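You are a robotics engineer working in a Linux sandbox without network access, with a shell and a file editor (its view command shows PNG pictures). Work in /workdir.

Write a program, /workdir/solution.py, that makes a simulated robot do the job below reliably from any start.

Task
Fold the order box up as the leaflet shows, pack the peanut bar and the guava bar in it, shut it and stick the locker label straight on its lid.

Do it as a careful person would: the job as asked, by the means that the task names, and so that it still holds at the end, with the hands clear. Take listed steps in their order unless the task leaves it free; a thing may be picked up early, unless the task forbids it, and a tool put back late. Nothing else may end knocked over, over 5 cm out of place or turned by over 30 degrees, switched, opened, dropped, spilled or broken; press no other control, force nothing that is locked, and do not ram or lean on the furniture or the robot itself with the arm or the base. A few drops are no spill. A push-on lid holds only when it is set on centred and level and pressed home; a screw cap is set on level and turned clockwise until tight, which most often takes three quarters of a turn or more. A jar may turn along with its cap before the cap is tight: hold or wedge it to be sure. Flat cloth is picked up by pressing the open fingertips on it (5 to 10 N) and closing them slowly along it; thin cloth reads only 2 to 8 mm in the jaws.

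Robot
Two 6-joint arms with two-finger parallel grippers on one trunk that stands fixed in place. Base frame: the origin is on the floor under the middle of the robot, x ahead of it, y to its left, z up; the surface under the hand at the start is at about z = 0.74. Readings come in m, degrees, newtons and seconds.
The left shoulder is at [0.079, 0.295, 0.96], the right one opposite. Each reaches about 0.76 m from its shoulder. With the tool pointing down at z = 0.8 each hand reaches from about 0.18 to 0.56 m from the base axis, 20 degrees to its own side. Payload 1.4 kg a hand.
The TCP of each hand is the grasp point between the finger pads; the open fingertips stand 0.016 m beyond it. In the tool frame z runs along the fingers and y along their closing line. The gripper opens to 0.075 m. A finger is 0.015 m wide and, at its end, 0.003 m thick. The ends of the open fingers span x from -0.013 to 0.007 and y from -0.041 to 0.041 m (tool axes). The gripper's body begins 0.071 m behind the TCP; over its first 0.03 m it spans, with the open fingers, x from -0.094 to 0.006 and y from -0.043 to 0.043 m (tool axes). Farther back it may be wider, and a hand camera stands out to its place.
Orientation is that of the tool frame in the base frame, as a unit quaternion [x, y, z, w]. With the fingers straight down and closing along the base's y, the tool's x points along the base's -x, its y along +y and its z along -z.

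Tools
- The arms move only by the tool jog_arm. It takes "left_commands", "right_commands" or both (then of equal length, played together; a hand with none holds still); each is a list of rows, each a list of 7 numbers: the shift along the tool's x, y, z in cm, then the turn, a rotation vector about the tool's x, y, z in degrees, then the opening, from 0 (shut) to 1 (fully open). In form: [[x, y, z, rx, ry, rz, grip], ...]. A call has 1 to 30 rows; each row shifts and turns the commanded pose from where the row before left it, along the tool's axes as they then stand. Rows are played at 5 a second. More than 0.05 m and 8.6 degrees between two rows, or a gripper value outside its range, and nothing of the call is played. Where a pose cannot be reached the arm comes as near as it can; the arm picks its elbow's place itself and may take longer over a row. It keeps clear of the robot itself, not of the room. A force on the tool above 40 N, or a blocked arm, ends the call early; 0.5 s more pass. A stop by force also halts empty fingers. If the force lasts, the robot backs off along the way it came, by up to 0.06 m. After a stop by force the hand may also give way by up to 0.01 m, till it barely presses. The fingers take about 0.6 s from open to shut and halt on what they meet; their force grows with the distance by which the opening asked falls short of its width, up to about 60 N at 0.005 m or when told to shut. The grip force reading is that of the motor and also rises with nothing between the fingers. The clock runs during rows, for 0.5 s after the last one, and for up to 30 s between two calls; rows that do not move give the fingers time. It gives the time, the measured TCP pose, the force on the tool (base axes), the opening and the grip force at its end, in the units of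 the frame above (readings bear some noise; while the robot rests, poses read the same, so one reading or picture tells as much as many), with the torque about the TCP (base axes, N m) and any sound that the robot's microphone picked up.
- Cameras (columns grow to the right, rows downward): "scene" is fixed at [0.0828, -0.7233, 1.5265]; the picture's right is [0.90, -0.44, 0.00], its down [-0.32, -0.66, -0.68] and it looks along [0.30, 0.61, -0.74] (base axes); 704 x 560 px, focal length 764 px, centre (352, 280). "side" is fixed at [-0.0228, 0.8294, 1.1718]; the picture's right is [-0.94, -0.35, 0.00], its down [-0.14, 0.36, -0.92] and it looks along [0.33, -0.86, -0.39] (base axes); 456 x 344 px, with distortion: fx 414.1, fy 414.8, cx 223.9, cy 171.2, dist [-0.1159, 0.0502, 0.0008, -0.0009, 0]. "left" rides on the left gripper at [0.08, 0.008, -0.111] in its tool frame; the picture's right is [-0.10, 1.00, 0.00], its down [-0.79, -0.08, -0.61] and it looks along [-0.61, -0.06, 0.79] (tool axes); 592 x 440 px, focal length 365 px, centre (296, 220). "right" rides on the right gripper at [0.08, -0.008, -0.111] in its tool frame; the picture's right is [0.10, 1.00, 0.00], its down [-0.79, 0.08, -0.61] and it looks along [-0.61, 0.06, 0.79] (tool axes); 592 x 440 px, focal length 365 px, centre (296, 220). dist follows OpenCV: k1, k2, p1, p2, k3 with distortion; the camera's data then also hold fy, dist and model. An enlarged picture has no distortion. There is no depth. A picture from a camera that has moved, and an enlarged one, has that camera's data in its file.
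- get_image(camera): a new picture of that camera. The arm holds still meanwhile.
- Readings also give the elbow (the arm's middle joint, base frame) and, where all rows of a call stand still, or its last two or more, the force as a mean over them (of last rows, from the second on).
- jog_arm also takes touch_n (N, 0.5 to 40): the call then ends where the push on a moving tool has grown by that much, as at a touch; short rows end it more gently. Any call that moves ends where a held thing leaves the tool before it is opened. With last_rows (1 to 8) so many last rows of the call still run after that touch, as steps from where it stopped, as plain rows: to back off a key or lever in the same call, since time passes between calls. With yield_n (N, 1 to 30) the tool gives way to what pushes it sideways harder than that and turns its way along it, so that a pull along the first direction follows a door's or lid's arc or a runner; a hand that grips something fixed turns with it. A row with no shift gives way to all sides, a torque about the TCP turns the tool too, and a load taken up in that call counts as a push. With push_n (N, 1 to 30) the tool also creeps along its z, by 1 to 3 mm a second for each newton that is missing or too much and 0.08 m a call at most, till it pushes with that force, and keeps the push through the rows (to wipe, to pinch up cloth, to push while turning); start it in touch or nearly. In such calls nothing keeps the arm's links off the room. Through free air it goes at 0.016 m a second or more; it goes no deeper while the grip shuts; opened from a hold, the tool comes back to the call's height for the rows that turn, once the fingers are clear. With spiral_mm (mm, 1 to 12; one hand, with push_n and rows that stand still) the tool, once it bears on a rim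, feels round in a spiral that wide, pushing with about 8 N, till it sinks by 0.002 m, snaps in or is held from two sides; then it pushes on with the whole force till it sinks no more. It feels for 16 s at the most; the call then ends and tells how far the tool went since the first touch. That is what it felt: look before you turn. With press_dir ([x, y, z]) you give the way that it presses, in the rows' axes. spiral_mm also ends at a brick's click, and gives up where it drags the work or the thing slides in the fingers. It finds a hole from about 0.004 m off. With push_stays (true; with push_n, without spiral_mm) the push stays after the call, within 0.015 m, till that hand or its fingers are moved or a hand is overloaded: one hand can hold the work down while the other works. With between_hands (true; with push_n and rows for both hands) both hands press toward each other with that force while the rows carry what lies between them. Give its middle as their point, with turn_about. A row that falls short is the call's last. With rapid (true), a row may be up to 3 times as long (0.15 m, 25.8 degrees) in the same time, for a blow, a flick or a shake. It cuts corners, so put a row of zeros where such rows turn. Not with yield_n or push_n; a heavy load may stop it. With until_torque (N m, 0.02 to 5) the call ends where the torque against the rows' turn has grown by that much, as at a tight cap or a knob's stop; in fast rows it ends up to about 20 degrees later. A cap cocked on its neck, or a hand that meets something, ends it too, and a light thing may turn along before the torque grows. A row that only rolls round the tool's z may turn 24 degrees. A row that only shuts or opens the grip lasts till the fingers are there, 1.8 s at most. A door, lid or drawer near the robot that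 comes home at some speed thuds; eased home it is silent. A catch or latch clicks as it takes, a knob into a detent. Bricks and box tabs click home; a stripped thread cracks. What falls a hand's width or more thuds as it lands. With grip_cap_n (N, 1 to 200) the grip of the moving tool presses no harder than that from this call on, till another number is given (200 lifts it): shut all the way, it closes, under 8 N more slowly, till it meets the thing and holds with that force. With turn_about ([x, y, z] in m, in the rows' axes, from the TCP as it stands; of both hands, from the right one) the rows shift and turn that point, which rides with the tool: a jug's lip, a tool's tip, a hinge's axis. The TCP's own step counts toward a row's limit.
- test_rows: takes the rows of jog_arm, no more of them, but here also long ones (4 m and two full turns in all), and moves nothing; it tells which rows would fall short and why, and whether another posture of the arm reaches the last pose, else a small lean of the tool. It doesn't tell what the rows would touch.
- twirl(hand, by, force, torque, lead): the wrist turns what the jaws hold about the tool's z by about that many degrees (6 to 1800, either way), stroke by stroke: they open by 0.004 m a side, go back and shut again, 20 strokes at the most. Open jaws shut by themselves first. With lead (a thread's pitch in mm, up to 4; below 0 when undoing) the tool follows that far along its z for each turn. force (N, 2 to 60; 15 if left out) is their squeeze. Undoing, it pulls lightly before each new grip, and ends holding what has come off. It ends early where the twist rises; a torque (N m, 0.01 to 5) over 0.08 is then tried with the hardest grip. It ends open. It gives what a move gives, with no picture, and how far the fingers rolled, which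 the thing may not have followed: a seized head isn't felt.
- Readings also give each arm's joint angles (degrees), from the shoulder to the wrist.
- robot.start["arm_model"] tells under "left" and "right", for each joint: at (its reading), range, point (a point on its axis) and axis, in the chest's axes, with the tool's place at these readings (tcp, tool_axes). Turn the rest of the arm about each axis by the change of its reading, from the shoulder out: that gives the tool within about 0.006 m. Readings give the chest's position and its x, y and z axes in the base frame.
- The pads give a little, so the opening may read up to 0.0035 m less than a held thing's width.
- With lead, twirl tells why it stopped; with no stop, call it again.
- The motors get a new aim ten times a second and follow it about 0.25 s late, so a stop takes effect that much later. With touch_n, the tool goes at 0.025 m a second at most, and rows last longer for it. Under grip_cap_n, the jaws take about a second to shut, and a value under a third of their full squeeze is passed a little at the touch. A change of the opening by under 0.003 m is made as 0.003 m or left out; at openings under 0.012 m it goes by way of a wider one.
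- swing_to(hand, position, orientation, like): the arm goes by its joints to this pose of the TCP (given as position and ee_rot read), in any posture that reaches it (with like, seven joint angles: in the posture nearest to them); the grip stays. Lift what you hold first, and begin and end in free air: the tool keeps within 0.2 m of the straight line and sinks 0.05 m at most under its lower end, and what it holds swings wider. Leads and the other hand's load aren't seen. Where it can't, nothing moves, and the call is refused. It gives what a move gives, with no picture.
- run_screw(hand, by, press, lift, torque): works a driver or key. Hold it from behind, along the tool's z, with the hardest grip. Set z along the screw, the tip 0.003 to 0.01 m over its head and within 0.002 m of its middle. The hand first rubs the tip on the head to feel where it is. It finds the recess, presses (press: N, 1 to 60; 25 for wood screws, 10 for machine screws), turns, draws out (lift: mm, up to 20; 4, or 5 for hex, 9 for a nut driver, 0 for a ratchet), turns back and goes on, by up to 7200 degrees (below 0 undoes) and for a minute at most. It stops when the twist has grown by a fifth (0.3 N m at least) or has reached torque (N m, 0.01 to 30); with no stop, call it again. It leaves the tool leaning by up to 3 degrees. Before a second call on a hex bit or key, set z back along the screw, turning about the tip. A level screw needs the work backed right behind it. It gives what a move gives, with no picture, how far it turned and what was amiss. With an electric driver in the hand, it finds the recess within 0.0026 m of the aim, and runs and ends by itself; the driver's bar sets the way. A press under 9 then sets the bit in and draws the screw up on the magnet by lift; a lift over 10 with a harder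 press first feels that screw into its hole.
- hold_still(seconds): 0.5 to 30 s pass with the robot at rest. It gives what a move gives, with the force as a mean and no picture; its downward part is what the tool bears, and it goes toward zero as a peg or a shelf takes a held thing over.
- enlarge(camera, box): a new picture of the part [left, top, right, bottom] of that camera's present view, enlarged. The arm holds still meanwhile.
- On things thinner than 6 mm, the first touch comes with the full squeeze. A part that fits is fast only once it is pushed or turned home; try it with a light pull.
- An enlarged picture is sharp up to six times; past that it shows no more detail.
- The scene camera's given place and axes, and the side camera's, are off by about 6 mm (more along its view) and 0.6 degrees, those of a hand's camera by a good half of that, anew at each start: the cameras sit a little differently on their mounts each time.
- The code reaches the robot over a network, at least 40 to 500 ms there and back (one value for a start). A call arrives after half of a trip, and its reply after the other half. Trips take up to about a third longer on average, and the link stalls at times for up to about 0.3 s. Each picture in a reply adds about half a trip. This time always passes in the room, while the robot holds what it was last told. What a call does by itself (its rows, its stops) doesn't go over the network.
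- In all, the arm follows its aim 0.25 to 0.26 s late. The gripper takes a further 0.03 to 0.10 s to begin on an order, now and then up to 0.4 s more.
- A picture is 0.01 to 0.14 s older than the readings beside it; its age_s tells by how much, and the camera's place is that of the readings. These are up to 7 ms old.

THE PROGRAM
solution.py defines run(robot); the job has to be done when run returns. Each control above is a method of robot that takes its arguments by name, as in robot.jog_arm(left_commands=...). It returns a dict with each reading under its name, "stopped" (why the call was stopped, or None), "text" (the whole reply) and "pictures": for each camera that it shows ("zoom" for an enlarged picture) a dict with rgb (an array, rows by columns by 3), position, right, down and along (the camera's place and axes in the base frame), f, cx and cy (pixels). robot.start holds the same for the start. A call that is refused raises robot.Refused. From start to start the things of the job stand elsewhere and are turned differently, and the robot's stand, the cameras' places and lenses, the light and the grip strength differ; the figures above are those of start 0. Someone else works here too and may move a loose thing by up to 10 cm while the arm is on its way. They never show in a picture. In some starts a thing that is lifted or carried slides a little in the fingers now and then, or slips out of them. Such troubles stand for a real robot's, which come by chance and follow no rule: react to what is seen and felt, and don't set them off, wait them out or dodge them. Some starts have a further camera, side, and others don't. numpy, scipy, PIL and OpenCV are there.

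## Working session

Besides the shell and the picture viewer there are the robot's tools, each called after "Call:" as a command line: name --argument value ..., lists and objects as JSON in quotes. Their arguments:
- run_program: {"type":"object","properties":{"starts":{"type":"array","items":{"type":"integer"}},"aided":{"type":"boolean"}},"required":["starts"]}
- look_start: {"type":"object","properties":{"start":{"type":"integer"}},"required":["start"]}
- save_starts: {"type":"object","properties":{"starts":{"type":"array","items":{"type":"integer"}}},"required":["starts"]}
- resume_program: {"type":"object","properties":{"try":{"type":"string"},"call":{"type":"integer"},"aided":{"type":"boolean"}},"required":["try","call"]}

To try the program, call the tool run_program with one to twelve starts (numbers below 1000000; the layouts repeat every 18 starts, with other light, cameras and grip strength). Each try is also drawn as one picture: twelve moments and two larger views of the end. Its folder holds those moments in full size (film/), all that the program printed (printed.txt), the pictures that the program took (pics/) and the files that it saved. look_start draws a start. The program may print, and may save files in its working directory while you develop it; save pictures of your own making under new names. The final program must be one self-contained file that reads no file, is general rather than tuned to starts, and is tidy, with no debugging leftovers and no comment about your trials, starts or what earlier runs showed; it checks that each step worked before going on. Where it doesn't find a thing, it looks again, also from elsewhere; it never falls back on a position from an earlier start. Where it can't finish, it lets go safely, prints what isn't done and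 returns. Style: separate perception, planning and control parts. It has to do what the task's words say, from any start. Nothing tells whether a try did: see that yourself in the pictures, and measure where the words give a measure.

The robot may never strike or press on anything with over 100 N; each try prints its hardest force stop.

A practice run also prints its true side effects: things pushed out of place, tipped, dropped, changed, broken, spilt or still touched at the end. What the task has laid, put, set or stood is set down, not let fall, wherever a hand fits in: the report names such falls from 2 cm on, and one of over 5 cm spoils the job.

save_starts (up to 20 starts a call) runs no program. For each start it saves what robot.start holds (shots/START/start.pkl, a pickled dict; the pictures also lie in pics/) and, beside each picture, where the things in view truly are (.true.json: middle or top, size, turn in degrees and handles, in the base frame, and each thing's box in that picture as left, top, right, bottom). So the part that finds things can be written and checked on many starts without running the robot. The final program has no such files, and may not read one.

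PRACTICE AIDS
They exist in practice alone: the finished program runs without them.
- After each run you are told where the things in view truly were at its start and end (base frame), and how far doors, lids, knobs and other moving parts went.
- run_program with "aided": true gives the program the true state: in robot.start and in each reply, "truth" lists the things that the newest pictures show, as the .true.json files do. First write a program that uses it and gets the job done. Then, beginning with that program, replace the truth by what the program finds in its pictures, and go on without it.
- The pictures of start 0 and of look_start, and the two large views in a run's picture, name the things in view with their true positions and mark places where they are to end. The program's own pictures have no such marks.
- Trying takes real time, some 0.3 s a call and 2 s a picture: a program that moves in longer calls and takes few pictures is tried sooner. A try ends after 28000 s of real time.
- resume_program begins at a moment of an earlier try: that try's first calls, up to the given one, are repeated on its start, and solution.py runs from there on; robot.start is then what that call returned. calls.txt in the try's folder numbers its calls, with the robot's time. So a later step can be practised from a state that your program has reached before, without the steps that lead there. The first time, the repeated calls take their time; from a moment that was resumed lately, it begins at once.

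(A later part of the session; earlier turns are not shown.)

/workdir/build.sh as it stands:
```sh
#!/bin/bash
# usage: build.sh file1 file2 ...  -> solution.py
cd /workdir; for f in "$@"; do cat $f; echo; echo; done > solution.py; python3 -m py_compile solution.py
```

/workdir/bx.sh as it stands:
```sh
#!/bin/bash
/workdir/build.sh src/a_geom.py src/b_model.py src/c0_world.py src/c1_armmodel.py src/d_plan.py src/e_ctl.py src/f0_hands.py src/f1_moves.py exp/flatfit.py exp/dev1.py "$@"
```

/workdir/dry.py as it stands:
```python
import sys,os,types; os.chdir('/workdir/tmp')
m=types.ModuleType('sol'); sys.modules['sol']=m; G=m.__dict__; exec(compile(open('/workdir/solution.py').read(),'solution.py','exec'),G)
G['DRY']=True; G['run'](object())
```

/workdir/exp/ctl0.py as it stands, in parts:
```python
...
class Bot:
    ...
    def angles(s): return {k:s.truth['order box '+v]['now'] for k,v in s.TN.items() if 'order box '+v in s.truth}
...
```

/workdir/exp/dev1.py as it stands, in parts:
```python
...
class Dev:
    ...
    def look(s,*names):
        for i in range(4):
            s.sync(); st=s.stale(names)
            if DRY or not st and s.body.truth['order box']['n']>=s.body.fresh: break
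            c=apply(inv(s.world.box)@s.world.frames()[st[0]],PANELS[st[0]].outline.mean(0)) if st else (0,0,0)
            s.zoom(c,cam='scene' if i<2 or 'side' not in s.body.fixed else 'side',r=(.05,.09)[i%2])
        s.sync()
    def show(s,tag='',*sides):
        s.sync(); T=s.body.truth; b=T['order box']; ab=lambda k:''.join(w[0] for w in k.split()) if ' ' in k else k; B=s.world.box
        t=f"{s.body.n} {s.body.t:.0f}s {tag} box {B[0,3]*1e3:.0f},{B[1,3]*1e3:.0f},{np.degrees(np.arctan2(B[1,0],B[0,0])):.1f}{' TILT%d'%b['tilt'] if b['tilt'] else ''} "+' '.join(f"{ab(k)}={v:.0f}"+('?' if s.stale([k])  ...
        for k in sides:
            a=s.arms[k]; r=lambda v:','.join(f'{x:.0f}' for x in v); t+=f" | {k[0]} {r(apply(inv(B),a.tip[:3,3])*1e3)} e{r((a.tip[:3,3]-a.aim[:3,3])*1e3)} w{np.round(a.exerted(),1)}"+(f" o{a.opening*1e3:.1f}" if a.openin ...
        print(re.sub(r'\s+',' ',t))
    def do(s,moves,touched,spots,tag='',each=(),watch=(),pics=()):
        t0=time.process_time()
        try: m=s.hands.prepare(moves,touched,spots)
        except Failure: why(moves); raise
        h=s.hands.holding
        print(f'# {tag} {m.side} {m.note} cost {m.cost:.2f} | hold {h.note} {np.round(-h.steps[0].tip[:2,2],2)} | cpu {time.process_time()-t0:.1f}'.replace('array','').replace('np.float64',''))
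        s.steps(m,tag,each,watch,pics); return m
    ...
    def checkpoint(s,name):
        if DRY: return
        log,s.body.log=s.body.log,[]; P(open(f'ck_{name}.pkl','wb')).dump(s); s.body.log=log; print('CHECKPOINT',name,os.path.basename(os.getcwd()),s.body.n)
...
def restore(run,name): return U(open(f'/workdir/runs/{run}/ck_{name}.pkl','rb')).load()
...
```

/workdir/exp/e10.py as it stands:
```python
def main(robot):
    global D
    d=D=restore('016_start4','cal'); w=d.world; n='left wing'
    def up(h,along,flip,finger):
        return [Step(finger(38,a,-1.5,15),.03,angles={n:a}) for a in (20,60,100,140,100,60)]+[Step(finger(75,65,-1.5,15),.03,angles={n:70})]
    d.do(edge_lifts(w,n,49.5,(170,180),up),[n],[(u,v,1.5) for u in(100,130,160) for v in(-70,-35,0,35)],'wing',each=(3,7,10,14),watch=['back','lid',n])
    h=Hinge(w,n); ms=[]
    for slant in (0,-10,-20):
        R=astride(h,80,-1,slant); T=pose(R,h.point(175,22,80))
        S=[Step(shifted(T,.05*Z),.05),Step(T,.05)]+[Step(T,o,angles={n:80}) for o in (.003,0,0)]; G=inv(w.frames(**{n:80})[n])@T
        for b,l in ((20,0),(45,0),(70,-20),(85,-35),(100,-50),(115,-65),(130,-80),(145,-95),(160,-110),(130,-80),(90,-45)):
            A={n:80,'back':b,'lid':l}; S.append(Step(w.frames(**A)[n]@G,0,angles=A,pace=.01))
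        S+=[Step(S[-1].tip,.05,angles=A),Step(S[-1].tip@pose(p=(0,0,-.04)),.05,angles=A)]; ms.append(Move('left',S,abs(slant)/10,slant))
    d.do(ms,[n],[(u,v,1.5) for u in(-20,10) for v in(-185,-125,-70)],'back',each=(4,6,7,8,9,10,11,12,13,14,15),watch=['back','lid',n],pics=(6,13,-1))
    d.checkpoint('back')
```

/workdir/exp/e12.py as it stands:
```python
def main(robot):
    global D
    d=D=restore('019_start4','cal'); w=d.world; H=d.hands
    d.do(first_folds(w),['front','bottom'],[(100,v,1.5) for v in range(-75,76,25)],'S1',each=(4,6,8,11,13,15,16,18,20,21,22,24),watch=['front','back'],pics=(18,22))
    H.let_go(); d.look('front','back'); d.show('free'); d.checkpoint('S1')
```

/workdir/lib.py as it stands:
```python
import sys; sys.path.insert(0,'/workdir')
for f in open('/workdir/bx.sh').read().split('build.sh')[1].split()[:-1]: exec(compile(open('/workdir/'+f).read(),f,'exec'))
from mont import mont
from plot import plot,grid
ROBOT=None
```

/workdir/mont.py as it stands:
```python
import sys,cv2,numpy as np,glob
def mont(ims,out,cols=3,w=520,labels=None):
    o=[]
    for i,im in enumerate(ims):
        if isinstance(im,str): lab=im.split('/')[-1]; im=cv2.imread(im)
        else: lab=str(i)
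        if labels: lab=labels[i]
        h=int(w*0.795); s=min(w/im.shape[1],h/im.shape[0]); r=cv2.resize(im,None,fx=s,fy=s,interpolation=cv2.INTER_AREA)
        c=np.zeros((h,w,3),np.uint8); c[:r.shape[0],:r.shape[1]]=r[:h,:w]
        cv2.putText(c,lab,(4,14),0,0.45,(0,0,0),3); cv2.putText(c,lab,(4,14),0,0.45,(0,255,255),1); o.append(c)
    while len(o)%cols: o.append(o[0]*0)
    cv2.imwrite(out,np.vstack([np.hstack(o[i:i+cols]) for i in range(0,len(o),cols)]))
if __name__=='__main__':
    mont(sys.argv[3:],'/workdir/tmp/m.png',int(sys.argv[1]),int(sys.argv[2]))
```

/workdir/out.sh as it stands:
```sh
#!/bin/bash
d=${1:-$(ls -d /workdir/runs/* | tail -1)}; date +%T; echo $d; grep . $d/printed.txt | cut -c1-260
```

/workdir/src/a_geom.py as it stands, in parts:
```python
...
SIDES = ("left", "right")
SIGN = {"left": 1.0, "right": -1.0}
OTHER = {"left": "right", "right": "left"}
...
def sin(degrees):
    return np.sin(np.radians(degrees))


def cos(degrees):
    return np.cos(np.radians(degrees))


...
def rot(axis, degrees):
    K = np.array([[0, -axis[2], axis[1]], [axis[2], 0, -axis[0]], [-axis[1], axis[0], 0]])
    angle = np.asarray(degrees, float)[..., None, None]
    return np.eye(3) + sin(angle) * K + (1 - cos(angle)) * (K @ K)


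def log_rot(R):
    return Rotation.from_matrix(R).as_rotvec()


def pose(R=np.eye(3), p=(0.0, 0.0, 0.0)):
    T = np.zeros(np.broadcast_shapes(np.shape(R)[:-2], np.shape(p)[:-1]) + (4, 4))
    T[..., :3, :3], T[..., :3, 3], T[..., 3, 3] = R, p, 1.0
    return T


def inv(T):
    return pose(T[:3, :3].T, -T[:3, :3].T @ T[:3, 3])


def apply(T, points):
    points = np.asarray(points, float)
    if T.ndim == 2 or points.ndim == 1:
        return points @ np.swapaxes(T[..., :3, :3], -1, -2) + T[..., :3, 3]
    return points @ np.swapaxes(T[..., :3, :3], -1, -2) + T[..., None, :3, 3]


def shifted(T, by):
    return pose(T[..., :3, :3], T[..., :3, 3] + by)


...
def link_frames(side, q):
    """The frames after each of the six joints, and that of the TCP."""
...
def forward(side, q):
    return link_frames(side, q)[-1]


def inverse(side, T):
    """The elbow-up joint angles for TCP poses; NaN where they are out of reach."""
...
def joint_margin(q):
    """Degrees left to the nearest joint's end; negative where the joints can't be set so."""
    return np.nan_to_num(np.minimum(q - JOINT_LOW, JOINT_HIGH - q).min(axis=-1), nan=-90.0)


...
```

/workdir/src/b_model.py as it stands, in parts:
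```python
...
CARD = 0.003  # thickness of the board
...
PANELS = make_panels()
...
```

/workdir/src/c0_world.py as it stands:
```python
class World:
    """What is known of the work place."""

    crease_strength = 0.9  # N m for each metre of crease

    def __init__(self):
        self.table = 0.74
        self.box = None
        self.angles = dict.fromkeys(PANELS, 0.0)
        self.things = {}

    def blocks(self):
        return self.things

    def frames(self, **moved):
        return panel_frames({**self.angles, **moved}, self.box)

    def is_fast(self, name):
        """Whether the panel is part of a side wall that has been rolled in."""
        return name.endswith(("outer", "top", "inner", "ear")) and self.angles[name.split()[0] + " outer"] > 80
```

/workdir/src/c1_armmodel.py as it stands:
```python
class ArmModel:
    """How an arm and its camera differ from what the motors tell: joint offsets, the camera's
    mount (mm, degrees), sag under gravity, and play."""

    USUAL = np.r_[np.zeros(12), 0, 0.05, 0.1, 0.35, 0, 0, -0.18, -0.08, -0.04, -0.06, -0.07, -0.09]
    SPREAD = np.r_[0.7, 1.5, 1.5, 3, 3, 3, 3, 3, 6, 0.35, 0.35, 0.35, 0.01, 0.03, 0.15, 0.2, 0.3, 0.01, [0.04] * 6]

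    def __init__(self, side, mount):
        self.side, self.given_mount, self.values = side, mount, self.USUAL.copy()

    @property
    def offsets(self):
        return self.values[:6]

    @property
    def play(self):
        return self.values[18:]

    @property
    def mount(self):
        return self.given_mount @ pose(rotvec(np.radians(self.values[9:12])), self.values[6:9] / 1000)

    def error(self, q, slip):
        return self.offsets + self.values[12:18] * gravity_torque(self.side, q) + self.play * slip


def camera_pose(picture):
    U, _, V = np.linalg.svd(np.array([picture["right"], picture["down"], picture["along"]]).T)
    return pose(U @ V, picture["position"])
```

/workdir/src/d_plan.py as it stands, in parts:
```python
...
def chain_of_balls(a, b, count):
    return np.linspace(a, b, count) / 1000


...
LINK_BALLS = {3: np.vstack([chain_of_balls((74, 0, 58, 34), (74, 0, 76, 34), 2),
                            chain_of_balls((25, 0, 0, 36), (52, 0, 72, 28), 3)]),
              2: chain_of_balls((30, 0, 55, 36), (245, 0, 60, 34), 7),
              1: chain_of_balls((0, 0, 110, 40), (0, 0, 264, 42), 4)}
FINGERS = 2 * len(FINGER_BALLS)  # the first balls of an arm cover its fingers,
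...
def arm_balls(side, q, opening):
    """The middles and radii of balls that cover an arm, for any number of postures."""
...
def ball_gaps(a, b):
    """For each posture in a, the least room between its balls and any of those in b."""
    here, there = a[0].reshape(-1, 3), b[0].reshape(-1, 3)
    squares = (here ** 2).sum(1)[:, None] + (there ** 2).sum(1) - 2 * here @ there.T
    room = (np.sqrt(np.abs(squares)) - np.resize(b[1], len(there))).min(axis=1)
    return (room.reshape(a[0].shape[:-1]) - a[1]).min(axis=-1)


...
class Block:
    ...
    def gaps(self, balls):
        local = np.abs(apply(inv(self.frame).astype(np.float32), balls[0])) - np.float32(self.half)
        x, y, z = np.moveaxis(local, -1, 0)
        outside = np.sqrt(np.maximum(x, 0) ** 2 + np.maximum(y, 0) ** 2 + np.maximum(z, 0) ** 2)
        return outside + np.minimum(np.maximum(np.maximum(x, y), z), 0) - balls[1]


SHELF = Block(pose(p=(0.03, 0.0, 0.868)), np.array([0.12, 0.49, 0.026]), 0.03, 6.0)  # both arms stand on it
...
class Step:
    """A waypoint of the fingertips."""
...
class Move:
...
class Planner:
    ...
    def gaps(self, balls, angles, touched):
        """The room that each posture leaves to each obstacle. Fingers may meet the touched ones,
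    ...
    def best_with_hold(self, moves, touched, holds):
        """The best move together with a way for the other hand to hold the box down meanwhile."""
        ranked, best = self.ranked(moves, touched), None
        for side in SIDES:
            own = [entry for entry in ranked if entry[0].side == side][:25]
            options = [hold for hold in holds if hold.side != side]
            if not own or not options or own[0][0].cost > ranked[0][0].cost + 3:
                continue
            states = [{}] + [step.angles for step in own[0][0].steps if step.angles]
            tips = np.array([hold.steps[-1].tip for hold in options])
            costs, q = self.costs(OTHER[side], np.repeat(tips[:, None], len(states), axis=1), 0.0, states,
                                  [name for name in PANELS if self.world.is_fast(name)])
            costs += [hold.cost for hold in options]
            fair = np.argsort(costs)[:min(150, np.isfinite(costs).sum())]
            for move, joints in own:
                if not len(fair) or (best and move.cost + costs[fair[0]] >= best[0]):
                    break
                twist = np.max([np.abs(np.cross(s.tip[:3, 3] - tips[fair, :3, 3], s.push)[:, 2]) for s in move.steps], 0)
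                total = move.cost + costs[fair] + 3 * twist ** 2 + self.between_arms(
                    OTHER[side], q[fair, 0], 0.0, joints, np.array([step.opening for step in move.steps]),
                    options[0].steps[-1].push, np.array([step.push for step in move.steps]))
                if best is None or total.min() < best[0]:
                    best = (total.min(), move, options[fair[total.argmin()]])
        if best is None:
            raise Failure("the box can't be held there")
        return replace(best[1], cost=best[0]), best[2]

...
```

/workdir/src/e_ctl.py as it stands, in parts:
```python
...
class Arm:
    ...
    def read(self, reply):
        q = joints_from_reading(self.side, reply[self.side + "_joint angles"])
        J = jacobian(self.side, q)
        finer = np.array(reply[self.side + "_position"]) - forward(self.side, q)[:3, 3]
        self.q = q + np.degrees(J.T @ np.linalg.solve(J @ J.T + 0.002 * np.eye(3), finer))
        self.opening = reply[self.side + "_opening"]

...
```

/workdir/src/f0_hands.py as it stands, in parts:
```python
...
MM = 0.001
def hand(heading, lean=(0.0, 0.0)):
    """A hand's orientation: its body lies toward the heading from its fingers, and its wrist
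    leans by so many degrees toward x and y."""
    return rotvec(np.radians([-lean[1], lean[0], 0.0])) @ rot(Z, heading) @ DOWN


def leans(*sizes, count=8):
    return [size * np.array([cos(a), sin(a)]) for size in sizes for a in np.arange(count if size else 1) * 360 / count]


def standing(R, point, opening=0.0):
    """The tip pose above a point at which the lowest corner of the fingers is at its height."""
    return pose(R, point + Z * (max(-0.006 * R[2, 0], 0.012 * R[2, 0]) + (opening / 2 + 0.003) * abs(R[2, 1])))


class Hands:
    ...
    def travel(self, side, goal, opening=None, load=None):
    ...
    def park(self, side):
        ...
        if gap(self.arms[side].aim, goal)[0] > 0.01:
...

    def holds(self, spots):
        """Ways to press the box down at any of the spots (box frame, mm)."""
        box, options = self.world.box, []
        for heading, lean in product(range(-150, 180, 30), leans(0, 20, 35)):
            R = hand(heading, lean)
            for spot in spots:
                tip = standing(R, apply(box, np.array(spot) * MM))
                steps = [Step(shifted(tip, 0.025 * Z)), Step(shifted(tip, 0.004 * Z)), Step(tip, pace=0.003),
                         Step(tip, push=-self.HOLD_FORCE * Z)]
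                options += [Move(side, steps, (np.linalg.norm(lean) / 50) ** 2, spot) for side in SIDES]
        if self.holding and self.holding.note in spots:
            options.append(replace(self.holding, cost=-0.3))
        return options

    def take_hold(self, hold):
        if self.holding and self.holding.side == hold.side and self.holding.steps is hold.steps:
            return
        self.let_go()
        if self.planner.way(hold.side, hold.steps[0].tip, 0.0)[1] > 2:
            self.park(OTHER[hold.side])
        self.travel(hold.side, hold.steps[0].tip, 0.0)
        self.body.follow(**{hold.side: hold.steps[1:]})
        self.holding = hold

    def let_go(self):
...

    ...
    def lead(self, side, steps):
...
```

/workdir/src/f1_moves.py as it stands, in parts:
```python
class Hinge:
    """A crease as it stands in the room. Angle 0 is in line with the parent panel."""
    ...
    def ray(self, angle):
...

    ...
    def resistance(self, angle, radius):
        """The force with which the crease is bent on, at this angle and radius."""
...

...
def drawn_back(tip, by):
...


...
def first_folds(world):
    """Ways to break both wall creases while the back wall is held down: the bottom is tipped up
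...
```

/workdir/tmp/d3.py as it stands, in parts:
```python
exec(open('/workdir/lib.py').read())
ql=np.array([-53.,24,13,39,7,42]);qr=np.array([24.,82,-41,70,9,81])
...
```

```bash
cd /workdir && cat > exp/e13.py <<'E'
def main(robot):
    global D
    d=Dev(robot); H=d.hands; rng=np.random.default_rng(1); out=[]
    for k in SIDES: H.travel(k,pose(hand(0),(0.30,SIGN[k]*0.38,0.93)),0.)
    def rows(k,Ts):
        o=[];c=d.arms[k].command
        for T in Ts:
            ch=inv(c)@T;c=T;o.append([*(100*ch[:3,3]).tolist(),*np.degrees(log_rot(ch[:3,:3])).tolist(),0.])
        return o
    def samp(k):
        while 1:
            a=rng.uniform(0,360); T=pose(hand(rng.uniform(-180,180),rng.uniform(0,60)*np.array([cos(a),sin(a)])),[rng.uniform(.2,.58),SIGN[k]*rng.uniform(-.15,.2),rng.uniform(.68,.93)])
            q=inverse(k,T)
            if joint_margin(q)>3 and SHELF.gaps(arm_balls(k,q,0.)).min()>.03: return q
    while len(out)<1200:
        a=SIDES[len(out)%2]; b=OTHER[a]; qa=samp(a); qb=samp(b)
        sw=np.arange(-50,30,.5); Q=qb-SIGN[b]*sw[:,None]*np.eye(6)[0]; B=arm_balls(b,Q,np.zeros(len(Q)))
        g=ball_gaps(B,arm_balls(a,qa,0.)); i=np.flatnonzero(g<-.03)
        if g[0]<.13 or not len(i): continue
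        i1=i[0]; i0=np.flatnonzero(g<.09)[0]
        if SHELF.gaps(B)[:i1+1].min()<.03: continue
        Qs=np.vstack([Q[0],Q[0],np.linspace(Q[i0],Q[i1],28)])
        try: r=robot.test_rows(**{a+'_commands':rows(a,[d.arms[a].command]+[forward(a,qa)]*29),b+'_commands':rows(b,forward(b,Qs))})
        except robot.Refused as e: print(e); continue
        out.append(dict(a=a,qa=qa,Qs=Qs,text=r['text']))
    pickle.dump(out,open('probe.pkl','wb')); print(out[0]['text'][:600])
E
./bx.sh exp/e13.py
```

```text
(no output)
```

Call:
run_program --starts '[4]' --aided true

```text
start 4: the program ran to its end; ended at 342 s after 1202 calls; force stops 0; side effects: none; picture: runs/029_start4/film.png
truly, at the start (base frame, m): order box middle [0.365, 0.065, 0.741], turned -96.0 degrees; peanut bar middle [0.58, 0.353, 0.748], turned 123.0 degrees; order box inside top [0.369, 0.064, 0.743], turned -96.0 degrees; guava bar middle [0.319, 0.309, 0.748], turned 105.0 degrees; locker label middle [0.524, -0.265, 0.815], turned -123.0 degrees; order box right front ear middle [0.269, -0.04, 0.741], turned to -0.0 degrees (shut 90.0, open 0.0); order box right outer wall middle [0.352, -0.057, 0.741], turned to -0.0 degrees (shut 90.0, open 0.0); order box right wall top middle [0.348, -0.089, 0.741], turned to 0.0 degrees (shut 90.0, open 0.0); order box right inner wall middle [0.345, -0.121, 0.741], turned to 0.0 degrees (shut 90.0, open 0.0); order box front wall middle [0.281, 0.074, 0.741], turned to 0.0 degrees (shut 90.0, open 0.0); order box left front ear middle [0.294, 0.188, 0.741], turned to -0.0 degrees (shut 90.0, open 0.0); order box left inner wall middle [0.386, 0.25, 0.741], turned to 0.0 degrees (shut 90.0, open 0.0); order box left wall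 top middle [0.382, 0.219, 0.741], turned to 0.0 degrees (shut 90.0, open 0.0); order box left outer wall middle [0.379, 0.186, 0.741], turned to -0.0 degrees (shut 90.0, open 0.0); order box right back ear middle [0.436, -0.059, 0.741], turned to 0.0 degrees (shut 90.0, open 0.0); order box back wall middle [0.45, 0.055, 0.741], turned to -0.0 degrees (shut 90.0, open 0.0)
truly, at the end (base frame, m): order box middle [0.365, 0.065, 0.741], turned -96.0 degrees; peanut bar middle [0.58, 0.353, 0.748], turned 123.0 degrees; order box inside top [0.369, 0.064, 0.743], turned -96.0 degrees; guava bar middle [0.319, 0.309, 0.748], turned 105.0 degrees; locker label middle [0.524, -0.265, 0.815], turned -123.0 degrees; order box left inner wall middle [0.386, 0.25, 0.741], turned to 0.0 degrees (shut 90.0, open 0.0); order box left wall top middle [0.382, 0.219, 0.741], turned to 0.0 degrees (shut 90.0, open 0.0); order box left front ear middle [0.294, 0.188, 0.741], turned to -0.0 degrees (shut 90.0, open 0.0); order box left outer wall middle [0.379, 0.186, 0.741], turned to -0.0 degrees (shut 90.0, open 0.0); order box left back ear middle [0.461, 0.17, 0.741], turned to 0.0 degrees (shut 90.0, open 0.0); label feeder middle [0.575, -0.298, 0.777], turned -123.0 degrees; order box right inner wall middle [0.345, -0.121, 0.741], turned to 0.0 degrees (shut 90.0, open 0.0); order box right wall top middle [0.348, -0.089, 0.741], turned to 0.0 degrees (shut 90.0, open 0.0); order box front wall middle [0.281, 0.074, 0.741], turned to 0.0 degrees (shut 90.0, open 0.0); order box right outer wall middle [0.352, -0.057, 0.741], turned to -0.0 degrees (shut 90.0, open 0.0); order box left lid wing middle [0.546, 0.149, 0.741], turned to 0.0 degrees (shut 90.0, open 0.0)
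truly, parts that move: order box right front ear turns from 90 (shut) to 0 (open) degrees: -0 at the start, -0 to -0 on the way, -0 at the end; order box right outer wall turns from 90 (shut) to 0 (open) degrees: -0 at the start, -0 to -0 on the way, -0 at the end; order box right wall top turns from 90 (shut) to 0 (open) degrees: 0 at the start, 0 to 0 on the way, 0 at the end; order box right inner wall turns from 90 (shut) to 0 (open) degrees: 0 at the start, 0 to 0 on the way, 0 at the end; order box front wall turns from 90 (shut) to 0 (open) degrees: 0 at the start, 0 to 0 on the way, 0 at the end; order box left front ear turns from 90 (shut) to 0 (open) degrees: -0 at the start, -0 to -0 on the way, -0 at the end; order box left inner wall turns from 90 (shut) to 0 (open) degrees: 0 at the start, 0 to 0 on the way, 0 at the end; order box left wall top turns from 90 (shut) to 0 (open) degrees: 0 at the start, 0 to 0 on the way, 0 at the end
right hand would fall short: row 25, 26, 27, 28, 29, 30 (row 25: the arm would meet the other arm; short by 0.007 m and 1.0 degrees; another posture of the arm reaches the last pose)
```

```bash
cd /workdir && ./out.sh
```

```text
06:29:36
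/workdir/runs/029_start4
right hand would fall short: row 25, 26, 27, 28, 29, 30 (row 25: the arm would meet the other arm; short by 0.007 m and 1.0 degrees; another posture of the arm reaches the last pose)
```

```bash
cd /workdir && cat > tmp/probe2.py <<'E'
exec(open('/workdir/lib.py').read())
import collections
o=pickle.load(open('runs/029_start4/probe.pkl','rb')); C=[]; cnt=collections.Counter()
for e in o:
    m=re.search(r'row (\d+): the arm would meet the other arm; short by ([\d.]+)',e['text'])
    cnt[re.sub(r'[\d.,]+ ?','',e['text'])[:90]]+=1
    if not m or int(m.group(1))<4 or e['text'].count('fall short')>1: continue
    i=int(m.group(1))-1; b=OTHER[e['a']]; Q=e['Qs']; L=np.linalg.norm(forward(b,Q[i])[:3,3]-forward(b,Q[i-1])[:3,3])
    q=Q[i]+(Q[i-1]-Q[i])*min(1,float(m.group(2))/L); C.append({e['a']:e['qa'],b:q})
if __name__=='__main__':
    for k,v in cnt.most_common(6): print(v,k)
    names=['fin']*FINGERS+['plate']*9+['cyl']*4+['plug']+['rod']*5+['cam']+['j5']*2+['l4']*3+['fore%d'%(i//3) for i in range(7)]+['upper']*4
    G=collections.defaultdict(list)
    for c in C:
        A=arm_balls('left',c['left'],0.);B=arm_balls('right',c['right'],0.)
        D=np.linalg.norm(A[0][:,None]-B[0][None],axis=2)-A[1][:,None]-B[1][None]
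        i,j=np.unravel_index(D.argmin(),D.shape); G[tuple(sorted((names[i],names[j])))].append(D.min()*1e3)
    for k,v in sorted(G.items()):
        if max(v)>6: print(k,len(v),np.percentile(v,[0,25,50,75,100]).round())
    print(len(C),np.percentile(sum(G.values(),[]),[0,5,25,50,75,95,99,100]).round())
E
python3 tmp/probe2.py
```

```text
591 left hand would fall short: row (row : the arm would meet the other arm; short by m and de
582 right hand would fall short: row (row : the arm would meet the other arm; short by m and d
20 every row is in reach
4 left hand would fall short: row (row : the arm would meet the robot's body; short by m and
3 right hand would fall short: row (row : the arm would meet the robot's body; short by m an
('cam', 'cam') 2 [-23. -13.  -3.   7.  18.]
('cam', 'fin') 13 [-23. -12.  -6.  -1.  40.]
('cam', 'fore0') 6 [-3.  4. 14. 21. 44.]
('cam', 'fore1') 10 [-1. -1.  4. 15. 32.]
('cam', 'fore2') 8 [10. 11. 13. 13. 15.]
('cam', 'j5') 41 [-23. -10.  -5.  -3.  15.]
('cam', 'l4') 22 [-13.  -2.  -0.   5.  10.]
('cam', 'plate') 23 [-28. -23. -18. -12.   7.]
('cyl', 'fin') 12 [-26. -14.  -0.   7.  13.]
('cyl', 'fore0') 1 [44. 44. 44. 44. 44.]
('cyl', 'fore1') 1 [13. 13. 13. 13. 13.]
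('cyl', 'fore2') 1 [24. 24. 24. 24. 24.]
('cyl', 'j5') 53 [-15. -10.  -4.  -1.  10.]
('cyl', 'l4') 6 [-0.  0.  7. 17. 21.]
('cyl', 'plate') 23 [-26. -18.  -1.   2.  13.]
('fin', 'fore1') 5 [ 7.  9.  9. 16. 22.]
('fin', 'fore2') 11 [ 9. 14. 18. 20. 23.]
('fin', 'j5') 46 [-11.  -3.   0.   4.  13.]
('fin', 'l4') 23 [-2.  4.  8. 11. 17.]
('fin', 'plate') 56 [-25. -18. -15.  -8.  10.]
('fin', 'plug') 2 [-13.  -8.  -3.   2.   8.]
('fin', 'rod') 9 [-21. -10.  -8.  11.  14.]
('fore0', 'fore1') 12 [ 4. 16. 21. 31. 45.]
('fore0', 'fore2') 3 [19. 28. 38. 49. 59.]
('fore0', 'j5') 34 [-11.   5.  22.  34.  43.]
('fore0', 'l4') 2 [15. 15. 16. 16. 16.]
('fore0', 'plate') 7 [-1.  5. 34. 39. 49.]
('fore1', 'fore1') 9 [ 3. 16. 18. 22. 25.]
('fore1', 'fore2') 9 [10. 11. 11. 15. 36.]
('fore1', 'j5') 101 [-16.  -6.  -2.   3.  12.]
('fore1', 'l4') 23 [-3. -1.  3.  8. 26.]
('fore1', 'plate') 37 [-4.  6.  8. 14. 40.]
('fore1', 'upper') 1 [31. 31. 31. 31. 31.]
('fore2', 'j5') 35 [-1.  9. 13. 15. 19.]
('fore2', 'l4') 1 [19. 19. 19. 19. 19.]
('fore2', 'plate') 26 [ 5. 12. 13. 17. 24.]
('j5', 'l4') 87 [-11.  -4.   1.   6.  13.]
('j5', 'plate') 139 [-15.  -8.  -5.  -1.  20.]
('j5', 'rod') 20 [-20. -10.  -7.  -3.  10.]
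('j5', 'upper') 13 [ 4.  9. 22. 30. 36.]
('l4', 'l4') 2 [11. 22. 32. 42. 52.]
('l4', 'plate') 67 [-9. -0.  3.  7. 16.]
('l4', 'plug') 1 [8. 8. 8. 8. 8.]
('l4', 'rod') 1 [9. 9. 9. 9. 9.]
('l4', 'upper') 4 [ 6. 17. 28. 36. 37.]
('plate', 'plate') 43 [-27. -20. -13.  -7.   8.]
('plug', 'rod') 1 [8. 8. 8. 8. 8.]
1171 [-28. -19.  -7.  -1.   7.  22.  40.  59.]
```

```bash
cd /workdir && cat > tmp/probe3.py <<'E'
__name__='x'
exec(open('/workdir/tmp/probe2.py').read())
FR={k:link_frames(k,np.array([c[k] for c in C])) for k in SIDES}
# link, a(xyzr), b(xyzr), n
caps=[(1,(0,0,110,45),(0,0,264,50),4),(2,(20,0,55,50),(245,0,60,42),6),(3,(74,0,30,34),(74,0,76,34),2),(3,(10,0,0,40),(52,0,72,28),2),
 (6,(-44,0,-105,32),(-44,0,-180,32),3),(6,(-70,30,-77,14),(-70,-30,-77,14),3),(6,(-15,30,-77,14),(-15,-30,-77,14),3),(6,(0,0,10,6),(-30,0,-50,22),4),(6,(0,0,-122,9),(88,9,-122,15),5)]
x0=np.array([c[1]+c[2] for c in caps],float).ravel()
def balls(k,x):
    P=[];R=[]
    for c,v in zip(caps,x.reshape(-1,2,4)):
        b=np.linspace(v[0],v[1],c[3])/1000*[1,SIGN[k] if c is caps[-1] else 1,1,1]; P.append(apply(FR[k][c[0]],b[:,:3])); R.append(b[:,3])
    return np.concatenate(P,1),np.concatenate(R)
def gaps(x,soft=0):
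    A,ra=balls('left',x);B,rb=balls('right',x)
    D=(np.sqrt(np.abs((A**2).sum(2)[:,:,None]+(B**2).sum(2)[:,None]-2*A@B.transpose(0,2,1)))-ra[:,None]-rb).reshape(len(A),-1)*1e3
    m=D.min(1)
    if soft: w=np.exp(-(D-m[:,None])/soft); return (w*D).sum(1)/w.sum(1)
    return m
x=x0
for soft in (3,1):
    x=least_squares(lambda x:np.r_[gaps(x,soft),(x-x0)/6],x,loss='soft_l1',f_scale=5,max_nfev=15,diff_step=None).x
    print(np.percentile(gaps(x),[0,1,5,25,50,75,95,99,100]).round())
for c,v in zip(caps,x.reshape(-1,2,4)): print(c[0],v.round().tolist(),c[3])
E
time python3 tmp/probe3.py
```

```text
[-28. -13.  -8.  -4.  -1.   2.   7.  15.  25.]
[-26. -13.  -7.  -3.  -0.   3.   8.  15.  26.]
1 [[-29.0, -35.0, 115.0, 50.0], [-12.0, -1.0, 314.0, 83.0]] 4
2 [[58.0, 4.0, 59.0, 29.0], [247.0, -3.0, 64.0, 45.0]] 6
3 [[70.0, 0.0, 36.0, 29.0], [80.0, -1.0, 69.0, 33.0]] 2
3 [[7.0, 1.0, 1.0, 50.0], [52.0, 1.0, 68.0, 32.0]] 2
6 [[-47.0, -31.0, -114.0, 5.0], [-45.0, 4.0, -165.0, 34.0]] 3
6 [[-88.0, 31.0, -68.0, 11.0], [-91.0, -35.0, -70.0, 8.0]] 3
6 [[-1.0, 40.0, -69.0, 4.0], [-3.0, -34.0, -70.0, 9.0]] 3
6 [[-1.0, -2.0, 9.0, 10.0], [-57.0, 23.0, -52.0, 7.0]] 4
6 [[-8.0, -3.0, -128.0, -1.0], [89.0, 8.0, -119.0, 14.0]] 5
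real	0m30.073s
user	0m27.011s
sys	0m5.858s
```

```bash
cd /workdir && python3 - <<'E'
import re
p='src/d_plan.py'; s=open(p).read()
s=s.replace("chain_of_balls((25, 0, 0, 36), (52, 0, 72, 28), 3)","chain_of_balls((7, 0, 0, 50), (52, 0, 70, 32), 3)")
s=s.replace("chain_of_balls((30, 0, 55, 36), (245, 0, 60, 34), 7)","chain_of_balls((58, 0, 59, 36), (247, 0, 64, 46), 6)")
s=s.replace("chain_of_balls((0, 0, 110, 40), (0, 0, 264, 42), 4)","chain_of_balls((0, 0, 140, 45), (-10, 0, 305, 80), 4)")
open(p,'w').write(s)
E
sed -i "s/for i in range(7)\]/for i in range(6)]/; s/max(v)>6/max(v)>14/" tmp/probe2.py; python3 tmp/probe2.py | tail -n +6; ./bx.sh exp/e12.py; python3 dry.py
```

```text
('fore0', 'fore0') 8 [-10.  -4.  -3.   9.  17.]
('fore0', 'j5') 38 [-18. -13.  -9.  -6.  15.]
('fore0', 'l4') 8 [-7. -7. -5.  2. 17.]
('fore1', 'upper') 13 [-25.  -5.   3.   9.  17.]
('l4', 'plate') 109 [-18.  -7.  -4.   0.  23.]
('l4', 'upper') 15 [-16.   0.   4.  14.  19.]
('upper', 'upper') 1 [19. 19. 19. 19. 19.]
1171 [-28. -20. -11.  -5.  -1.   5.  13.  23.]
# S1 left (70, 1) cost 0.55 | hold (100, 50, 1.5) [-0.   -0.57] | cpu 3.5
57 65s free box 365,65,-6.2 front=38 back=22? bottom=22
```

Call:
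resume_program --try "019_start4" --call 37 --aided true

```text
start 4: the program ran to its end; ended at 116 s after 20 calls; force stops 0; side effects: none; picture: runs/030_start4/film.png
truly, at the start (base frame, m): order box middle [0.365, 0.065, 0.741], turned -96.0 degrees; peanut bar middle [0.58, 0.353, 0.748], turned 123.0 degrees; order box inside top [0.369, 0.064, 0.743], turned -96.0 degrees; guava bar middle [0.319, 0.309, 0.748], turned 105.0 degrees; locker label middle [0.524, -0.265, 0.815], turned -123.0 degrees; order box right front ear middle [0.269, -0.04, 0.741], turned to -0.0 degrees (shut 90.0, open 0.0); order box right outer wall middle [0.352, -0.057, 0.741], turned to -0.0 degrees (shut 90.0, open 0.0); order box right wall top middle [0.348, -0.089, 0.741], turned to 0.0 degrees (shut 90.0, open 0.0); order box right inner wall middle [0.345, -0.121, 0.741], turned to 0.0 degrees (shut 90.0, open 0.0); order box front wall middle [0.281, 0.074, 0.741], turned to 0.0 degrees (shut 90.0, open 0.0); order box left front ear middle [0.294, 0.188, 0.741], turned to -0.0 degrees (shut 90.0, open 0.0); order box left inner wall middle [0.386, 0.25, 0.741], turned to 0.0 degrees (shut 90.0, open 0.0); order box left wall top middle [0.382, 0.219, 0.741], turned to 0.0 degrees (shut 90.0, open 0.0); order box left outer wall middle [0.379, 0.186, 0.741], turned to -0.0 degrees (shut 90.0, open 0.0); order box right back ear middle [0.436, -0.059, 0.741], turned to 0.0 degrees (shut 90.0, open 0.0); order box back wall middle [0.45, 0.055, 0.741], turned to -0.0 degrees (shut 90.0, open 0.0)
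truly, at the end (base frame, m): order box middle [0.369, 0.066, 0.764], turned -97.0 degrees; peanut bar middle [0.58, 0.353, 0.748], turned 123.0 degrees; order box inside top [0.373, 0.066, 0.763], turned -97.0 degrees; guava bar middle [0.319, 0.309, 0.748], turned 105.0 degrees; locker label middle [0.524, -0.265, 0.815], turned -123.0 degrees; order box back wall middle [0.449, 0.057, 0.742], turned to 22.4 degrees (shut 90.0, open 0.0); order box left front ear middle [0.316, 0.188, 0.809], turned to 0.0 degrees (shut 90.0, open 0.0); order box left back ear middle [0.462, 0.171, 0.742], turned to 0.1 degrees (shut 90.0, open 0.0); order box lid middle [0.533, 0.047, 0.742], turned to 0.7 degrees (shut 90.0, open 0.0); order box front wall middle [0.302, 0.074, 0.81], turned to 34.8 degrees (shut 90.0, open 0.0); order box left lid wing middle [0.546, 0.149, 0.742], turned to 0.2 degrees (shut 90.0, open 0.0); order box left outer wall middle [0.384, 0.188, 0.764], turned to 1.0 degrees (shut 90.0, open 0.0); order box left wall top middle [0.388, 0.22, 0.765], turned to -0.0 degrees (shut 90.0, open 0.0); order box right back ear middle [0.434, -0.057, 0.742], turned to 0.0 degrees (shut 90.0, open 0.0); order box tuck flap middle [0.612, 0.037, 0.742], turned to -0.0 degrees (shut 90.0, open 0.0); order box right lid wing middle [0.521, -0.056, 0.742], turned to 0.0 degrees (shut 90.0, open 0.0)
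truly, parts that move: order box right front ear turns from 90 (shut) to 0 (open) degrees: -0 at the start, -0 to -0 on the way, -0 at the end; order box right outer wall turns from 90 (shut) to 0 (open) degrees: -0 at the start, -0 to -0 on the way, 0 at the end; order box right wall top turns from 90 (shut) to 0 (open) degrees: 0 at the start, 0 to 0 on the way, 0 at the end; order box right inner wall turns from 90 (shut) to 0 (open) degrees: 0 at the start, 0 to 0 on the way, 0 at the end; order box front wall turns from 90 (shut) to 0 (open) degrees: 0 at the start, 0 to 71.1 on the way, 34.8 at the end; order box left front ear turns from 90 (shut) to 0 (open) degrees: -0 at the start, -0 to -0 on the way, 0 at the end; order box left inner wall turns from 90 (shut) to 0 (open) degrees: 0 at the start, 0 to 0 on the way, -0 at the end; order box left wall top turns from 90 (shut) to 0 (open) degrees: 0 at the start, 0 to 0 on the way, -0 at the end
```

```bash
cd /workdir && ./out.sh
```

```text
06:32:05
/workdir/runs/030_start4
# S1 left (70, 1) cost 0.55 | hold (100, 50, 1.5) [-0.   -0.57] | cpu 2.3
42 86s S14 box 365,65,-6.1 | l -86,71,3 e1,1,1 w[ 7.2 -1.1 -3.5] o55.4
43 88s S16 box 365,65,-6.2 TILT10 front=3 back=10 bottom=10 | l -83,72,36 e1,2,-1 w[ 6.3 -1.4 2. ] o55.7
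44 90s S18 box 365,65,-6.4 TILT30 front=6 back=30 bottom=30 | l -60,72,95 e-0,3,-2 w[ 5.7 -1.4 -1.4] o55.4
45 94s S111 box 365,65,-6.2 TILT10 front=1 back=9 bottom=10 | l -92,67,39 e3,-3,1 w[-0.1 0.2 -0.9] o55.0
46 96s S113 box 365,65,-6.1 TILT4 back=4 | l -85,69,7 e-1,-1,-0 w[ 3.3 -0.5 -1.1] o55.2
47 100s S115 box 365,65,-6.4 TILT28 front=4 back=28 bottom=29 | l -64,70,84 e-10,2,-5 w[ 4.5 0.1 -0.3] o49.9
48 102s S116 box 365,66,-6.5 TILT52 front=5 back=51 bottom=52 | l -19,67,127 e-3,-2,-1 w[ 3. -0. -0.5] o29.9
50 103s S118 box 364,65,-6.1 TILT54 front=2 back=53 bottom=55 | l -26,68,121 e1,-2,1 w[ 1.6 -0. -0. ] o2.3
51 105s S120 box 364,66,-6.4 TILT54 front=10 back=54 bottom=55 | l -23,67,123 e6,-2,5 w[-0.1 0. -1.5] o2.3
52 106s S121 box 365,65,-6.4 TILT39 front=40 back=38 bottom=39 | l -39,68,104 e3,-2,5 w[ 0.5 -0.1 -3.2] o2.3
54 108s S122 box 365,65,-6.3 TILT18 front=71 back=18 lo=1 bottom=18 | l -53,68,67 e-1,-1,4 w[ 0.4 0.1 -2.9] o2.3
55 111s S124 box 365,67,-6.7 TILT22 front=38 back=22 lo=1 bottom=22 | l -64,67,73 e0,-1,1 w[ 1.8 -0.1 -1.6] o2.3
56 113s S126 box 364,67,-6.7 TILT23 front=35 back=22 lo=1 bottom=23 | l -86,65,112 e0,-2,1 w[ 0.3 0.2 -0.7] o40.5
57 116s free box 364,67,-6.7 TILT23 front=35 back=22 lo=1 bottom=23
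CHECKPOINT S1 030_start4 57
```

```bash
cd /workdir
python3 - <<'E'
p='src/f0_hands.py'; s=open(p).read()
a=s.index('    def holds(self'); b=s.index('    def take_hold')
s=s[:a]+'''    def holds(self, spots):
        """Ways to press the box down at any of the spots (box frame, mm). A spot that also has a
        direction is pressed with open fingers that stand apart that way."""
        box, options = self.world.box, []
        for spot in spots:
            point = apply(box, np.array(spot[:3]) * MM)
            if len(spot) == 3:
                opening, hands = 0.0, [hand(*way) for way in product(range(-150, 180, 30), leans(0, 20, 35))]
            else:
                opening, hands = 0.06, [box[:3, :3] @ rot(Z, spot[3] + turn) @ hand(0, (lean, 0))
                                        for turn, lean in product((90, -90), range(-40, 41, 10))]
            for R in hands:
                tip = standing(R, point, opening)
                steps = [Step(shifted(tip, 0.025 * Z), opening), Step(shifted(tip, 0.004 * Z), opening),
                         Step(tip, opening, pace=0.003), Step(tip, opening, -self.HOLD_FORCE * Z)]
                options += [Move(side, steps, 1.3 * (1 - R[2, 2] ** 2), spot) for side in SIDES]
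        if self.holding and self.holding.note in spots:
            options.append(replace(self.holding, cost=-0.3))
        return options

'''+s[b:]
s=s.replace("hold.steps[0].tip, 0.0)","hold.steps[0].tip, hold.steps[0].opening)")
open(p,'w').write(s)
p='src/d_plan.py'; s=open(p).read()
s=s.replace("""            costs, q = self.costs(OTHER[side], np.repeat(tips[:, None], len(states), axis=1), 0.0, states,
""","""            spans = np.array([hold.steps[-1].opening for hold in options])
            costs, q = self.costs(OTHER[side], np.repeat(tips[:, None], len(states), axis=1), spans[:, None], states,
""")
s=s.replace("3 * twist ** 2 + self","3 * twist ** 2 / (1 + 100 * spans[fair]) + self")
s=s.replace("OTHER[side], q[fair, 0], 0.0, joints","OTHER[side], q[fair, 0], spans[fair], joints")
open(p,'w').write(s)
E
cat >> src/f1_moves.py <<'E'


def finger_hull(opening=0.0):
    """Points along the edges of the two fingers, from the tip pose."""
    depth = np.arange(0, 66, 4.0)
    thick = np.interp(depth, [0, 25, 65], [3, 7, 24]) + opening / MM / 2
    return MM * np.vstack([np.column_stack([x + 0 * depth, s * thick, -depth])
                           for x in (6, -np.maximum(12, 5 + 0.73 * depth)) for s in (1, -1)])


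def covers(name, points):
    """Whether the panel covers each of these points of the flat blank."""
    outline = PANELS[name].outline[:, :2].astype(np.float32)
    return np.array([cv2.pointPolygonTest(outline, (float(p[0]), float(p[1])), False) >= 0 for p in points])


def against(frame, name, point, R, face):
    """The tip pose over a panel's point (mm) at which shut fingers just touch its upper (1) or lower (-1) face."""
    hull = finger_hull() @ R.T @ frame[:3, :3] + [point[0] * MM, point[1] * MM, 0]
    sunk = np.max(-face * hull[covers(name, hull), 2], initial=0.0)
    return pose(R, apply(frame, [point[0] * MM, point[1] * MM, face * (sunk + CARD / 2)]))


def back_wall_sweeps(world, goal, rest):
    """Ways to swing the back wall to the goal by a wing of the lid, which is still stiff on it,
    and to let it come back to where it will rest."""
    hinge, start, moves = Hinge(world, "back"), world.angles["back"], []
    way = np.sign(goal - start)
    out = np.linspace(start, goal, int(abs(goal - start) / 18) + 2)
    home = np.linspace(goal, rest, int(abs(goal - rest) / 25) + 2)[1:]
    efforts = np.r_[np.minimum(1, np.abs(out - start) / 30), np.abs(home - rest) / abs(goal - rest)]
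    frames = [world.frames(back=angle) for angle in np.r_[out, home]]
    for side, heading, ahead in product(SIDES, range(-150, 180, 30), (0, 15, 30)):
        name, steps = side + " wing", []
        for angle, effort, frame in zip(np.r_[out, home], efforts, frames):
            lean = (-ahead * (1 - angle / 180), SIGN[side] * np.interp(angle, [20, 90, 160], [60, 48, 35]))
            tip = against(frame[name], name, (185, SIGN[side] * 103), world.box[:3, :3] @ hand(heading, lean), -way)
            steps.append(Step(tip, push=way * effort * hinge.resistance(angle, 128), angles={"back": angle}, pace=0.015))
        clear = [shifted(s.tip, -way * 0.012 * hinge.ray(s.angles["back"] + 90)) for s in (steps[0], steps[-1])]
        aside = 0.05 * SIGN[side] * world.box[:3, 1]
        steps = ([Step(shifted(clear[0], aside + 0.02 * Z)), Step(shifted(clear[0], aside * 0.8)), Step(clear[0])] + steps
                 + [Step(tip, angles={"back": rest}, pace=0.015) for tip in (clear[1], shifted(clear[1], aside))])
        moves.append(Move(side, steps, 0.0, (heading, ahead)))
    return moves
E
cat > exp/e14.py <<'E'
def main(robot):
    global D
    d=D=restore('019_start4','cal'); w=d.world; H=d.hands
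    ms=[replace(m,steps=m.steps[:-2]) for m in first_folds(w)]
    m=d.do(ms,['front','bottom'],[(100,v,1.5) for v in range(-75,76,25)],'S1',watch=['front','back'])
    H.let_go(); H.park(OTHER[m.side]); d.look('front','back'); d.show('free',m.side); d.checkpoint('S1')
    k=m.side; held=inv(w.frames()['front'])@d.arms[k].tip
    st=[Step(w.frames(bottom=3)['front']@held)]
    w.box=pose(p=(.35,0,.7415))
    st+=[Step(w.frames(bottom=b)['front']@held) for b in (3,0)]
    H.lead(k,st); d.look('front','back'); d.show('placed',k); w.angles['bottom']=0
    spots=[(10,s*v,1.5,0) for s in (1,-1) for v in (146,)]
    ms=[x for x in back_wall_sweeps(w,160,85) if x.side==k]
    mv,hold=H.planner.best_with_hold(ms,['lid','left wing','right wing'],H.holds(spots)); H.take_hold(hold)
    H.lead(k,[replace(st[-1],opening=.04),Step(drawn_back(st[-1].tip,.045),.04)]); d.look('front','back'); d.show('released',k); d.checkpoint('S1b')
    d.do(back_wall_sweeps(w,160,85),['lid','left wing','right wing'],spots,'S2',each=(3,5,7,9,10,11),watch=['back','lid',k+' wing'],pics=(3,7,11))
    d.checkpoint('S2')
E
./bx.sh exp/e14.py; python3 dry.py
```

```text
# S1 left (70, 1) cost 0.49 | hold (100, 50, 1.5) [-0.   -0.57] | cpu 3.1
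46 65s free box 365,65,-6.2 front=38 back=22? bottom=22 | l -64,71,72 e1,1,-0 w[-0.6 -0.2 0.9]
47 65s placed box 350,0,0.0 front=38 back=22? bottom=22 | l -81,71,23 e1,-0,1 w[-0.4 -0.1 0.3]
50 65s released box 350,0,0.0 front=38 back=22? | l -117,72,49 e1,2,-1 w[-1.2 -0.2 1. ] o40.0
# S2 left (-30, 0) cost 1.22 | hold (10, -146, 1.5, 0) [ 0.  -0.5] | cpu 0.4
```

Call:
resume_program --try "019_start4" --call 37 --aided true

```text
start 4: the program ran to its end; ended at 112 s after 11 calls; force stops 0; side effects: ob box front is still touched; picture: runs/031_start4/film.png
truly, at the start (base frame, m): order box middle [0.365, 0.065, 0.741], turned -96.0 degrees; peanut bar middle [0.58, 0.353, 0.748], turned 123.0 degrees; order box inside top [0.369, 0.064, 0.743], turned -96.0 degrees; guava bar middle [0.319, 0.309, 0.748], turned 105.0 degrees; locker label middle [0.524, -0.265, 0.815], turned -123.0 degrees; order box right front ear middle [0.269, -0.04, 0.741], turned to -0.0 degrees (shut 90.0, open 0.0); order box right outer wall middle [0.352, -0.057, 0.741], turned to -0.0 degrees (shut 90.0, open 0.0); order box right wall top middle [0.348, -0.089, 0.741], turned to 0.0 degrees (shut 90.0, open 0.0); order box right inner wall middle [0.345, -0.121, 0.741], turned to 0.0 degrees (shut 90.0, open 0.0); order box front wall middle [0.281, 0.074, 0.741], turned to 0.0 degrees (shut 90.0, open 0.0); order box left front ear middle [0.294, 0.188, 0.741], turned to -0.0 degrees (shut 90.0, open 0.0); order box left inner wall middle [0.386, 0.25, 0.741], turned to 0.0 degrees (shut 90.0, open 0.0); order box left wall top middle [0.382, 0.219, 0.741], turned to 0.0 degrees (shut 90.0, open 0.0); order box left outer wall middle [0.379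, 0.186, 0.741], turned to -0.0 degrees (shut 90.0, open 0.0); order box right back ear middle [0.436, -0.059, 0.741], turned to 0.0 degrees (shut 90.0, open 0.0); order box back wall middle [0.45, 0.055, 0.741], turned to -0.0 degrees (shut 90.0, open 0.0)
truly, at the end (base frame, m): order box middle [0.368, 0.065, 0.749], turned -97.0 degrees; peanut bar middle [0.58, 0.353, 0.748], turned 123.0 degrees; order box inside top [0.372, 0.065, 0.75], turned -97.0 degrees; guava bar middle [0.319, 0.309, 0.748], turned 105.0 degrees; locker label middle [0.524, -0.265, 0.815], turned -123.0 degrees; order box left front ear middle [0.307, 0.189, 0.776], turned to -0.0 degrees (shut 90.0, open 0.0); order box front wall middle [0.292, 0.075, 0.777], turned to 36.9 degrees (shut 90.0, open 0.0); order box left outer wall middle [0.383, 0.187, 0.749], turned to 0.9 degrees (shut 90.0, open 0.0); order box left wall top middle [0.387, 0.219, 0.75], turned to -0.0 degrees (shut 90.0, open 0.0); order box left inner wall middle [0.391, 0.251, 0.75], turned to -0.0 degrees (shut 90.0, open 0.0); order box left back ear middle [0.464, 0.169, 0.748], turned to 0.1 degrees (shut 90.0, open 0.0); order box right front ear middle [0.278, -0.039, 0.777], turned to -0.0 degrees (shut 90.0, open 0.0); order box back wall middle [0.451, 0.055, 0.749], turned to 21.2 degrees (shut 90.0, open 0.0); order box right outer wall middle [0.352, -0.056, 0.75], turned to 0.7 degrees (shut 90.0, open 0.0); order box right wall top middle [0.349, -0.088, 0.751], turned to -0.0 degrees (shut 90.0, open 0.0); order box right back ear middle [0.436, -0.059, 0.749], turned to 0.0 degrees (shut 90.0, open 0.0)
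truly, parts that move: order box right front ear turns from 90 (shut) to 0 (open) degrees: -0 at the start, -0 to -0 on the way, -0 at the end; order box right outer wall turns from 90 (shut) to 0 (open) degrees: -0 at the start, -0 to 0.7 on the way, 0.7 at the end; order box right wall top turns from 90 (shut) to 0 (open) degrees: 0 at the start, 0 to 0 on the way, -0 at the end; order box right inner wall turns from 90 (shut) to 0 (open) degrees: 0 at the start, 0 to 0 on the way, 0 at the end; order box front wall turns from 90 (shut) to 0 (open) degrees: 0 at the start, 0 to 37.7 on the way, 36.9 at the end; order box left front ear turns from 90 (shut) to 0 (open) degrees: -0 at the start, -0 to -0 on the way, -0 at the end; order box left inner wall turns from 90 (shut) to 0 (open) degrees: 0 at the start, 0 to 0 on the way, -0 at the end; order box left wall top turns from 90 (shut) to 0 (open) degrees: 0 at the start, 0 to 0 on the way, -0 at the end
```

```bash
cd /workdir && ./out.sh
```

```text
06:34:54
/workdir/runs/031_start4
# S1 left (70, 1) cost 0.49 | hold (100, 50, 1.5) [-0.   -0.57] | cpu 1.9
44 101s S124 box 365,66,-6.9 TILT22 front=38 back=22 lo=1 bottom=22 | l -65,68,74 e0,0,1 w[ 1.5 -0.1 -1.7] o2.5
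46 109s free box 365,66,-7.1 TILT22 front=38 back=22 lo=1 bottom=22 | l -65,68,74 e1,0,1 w[ 0.8 -0.1 -1.4] o2.3
CHECKPOINT S1 031_start4 46
  >> 47 left hand out of reach, approached as far as the arm can: row 6 (row 6: the arm would meet the robot's body; short by 0.008 m and 3.0 degrees)
EXC Failure('a move ended early: out of reach') [('main', 1181), ('lead', 802), ('follow', 663), ('_play', 684)]
```

```bash
cd /workdir && sed -i 's/Step(shifted(tip, 0.025 \* Z), opening)/Step(shifted(tip, 0.04 * Z), opening)/' src/f0_hands.py && cat > exp/e14.py <<'E'
def main(robot):
    global D
    d=D=restore('030_start4','S1'); w=d.world; H=d.hands
    w.angles['bottom']=0
    spots=[(10,s*v,1.5,0) for s in (1,-1) for v in (146,)]
    d.do(back_wall_sweeps(w,160,85),['lid','left wing','right wing'],spots,'S2',each=(3,5,7,9,10,11),watch=['back','lid'],pics=(3,7,11))
    d.checkpoint('S2')
E
./bx.sh exp/e14.py; python3 dry.py
```

```text
# S2 left (0, 30) cost 4.71 | hold (10, -146, 1.5, 0) [-0.07 -0.64] | cpu 0.4
```

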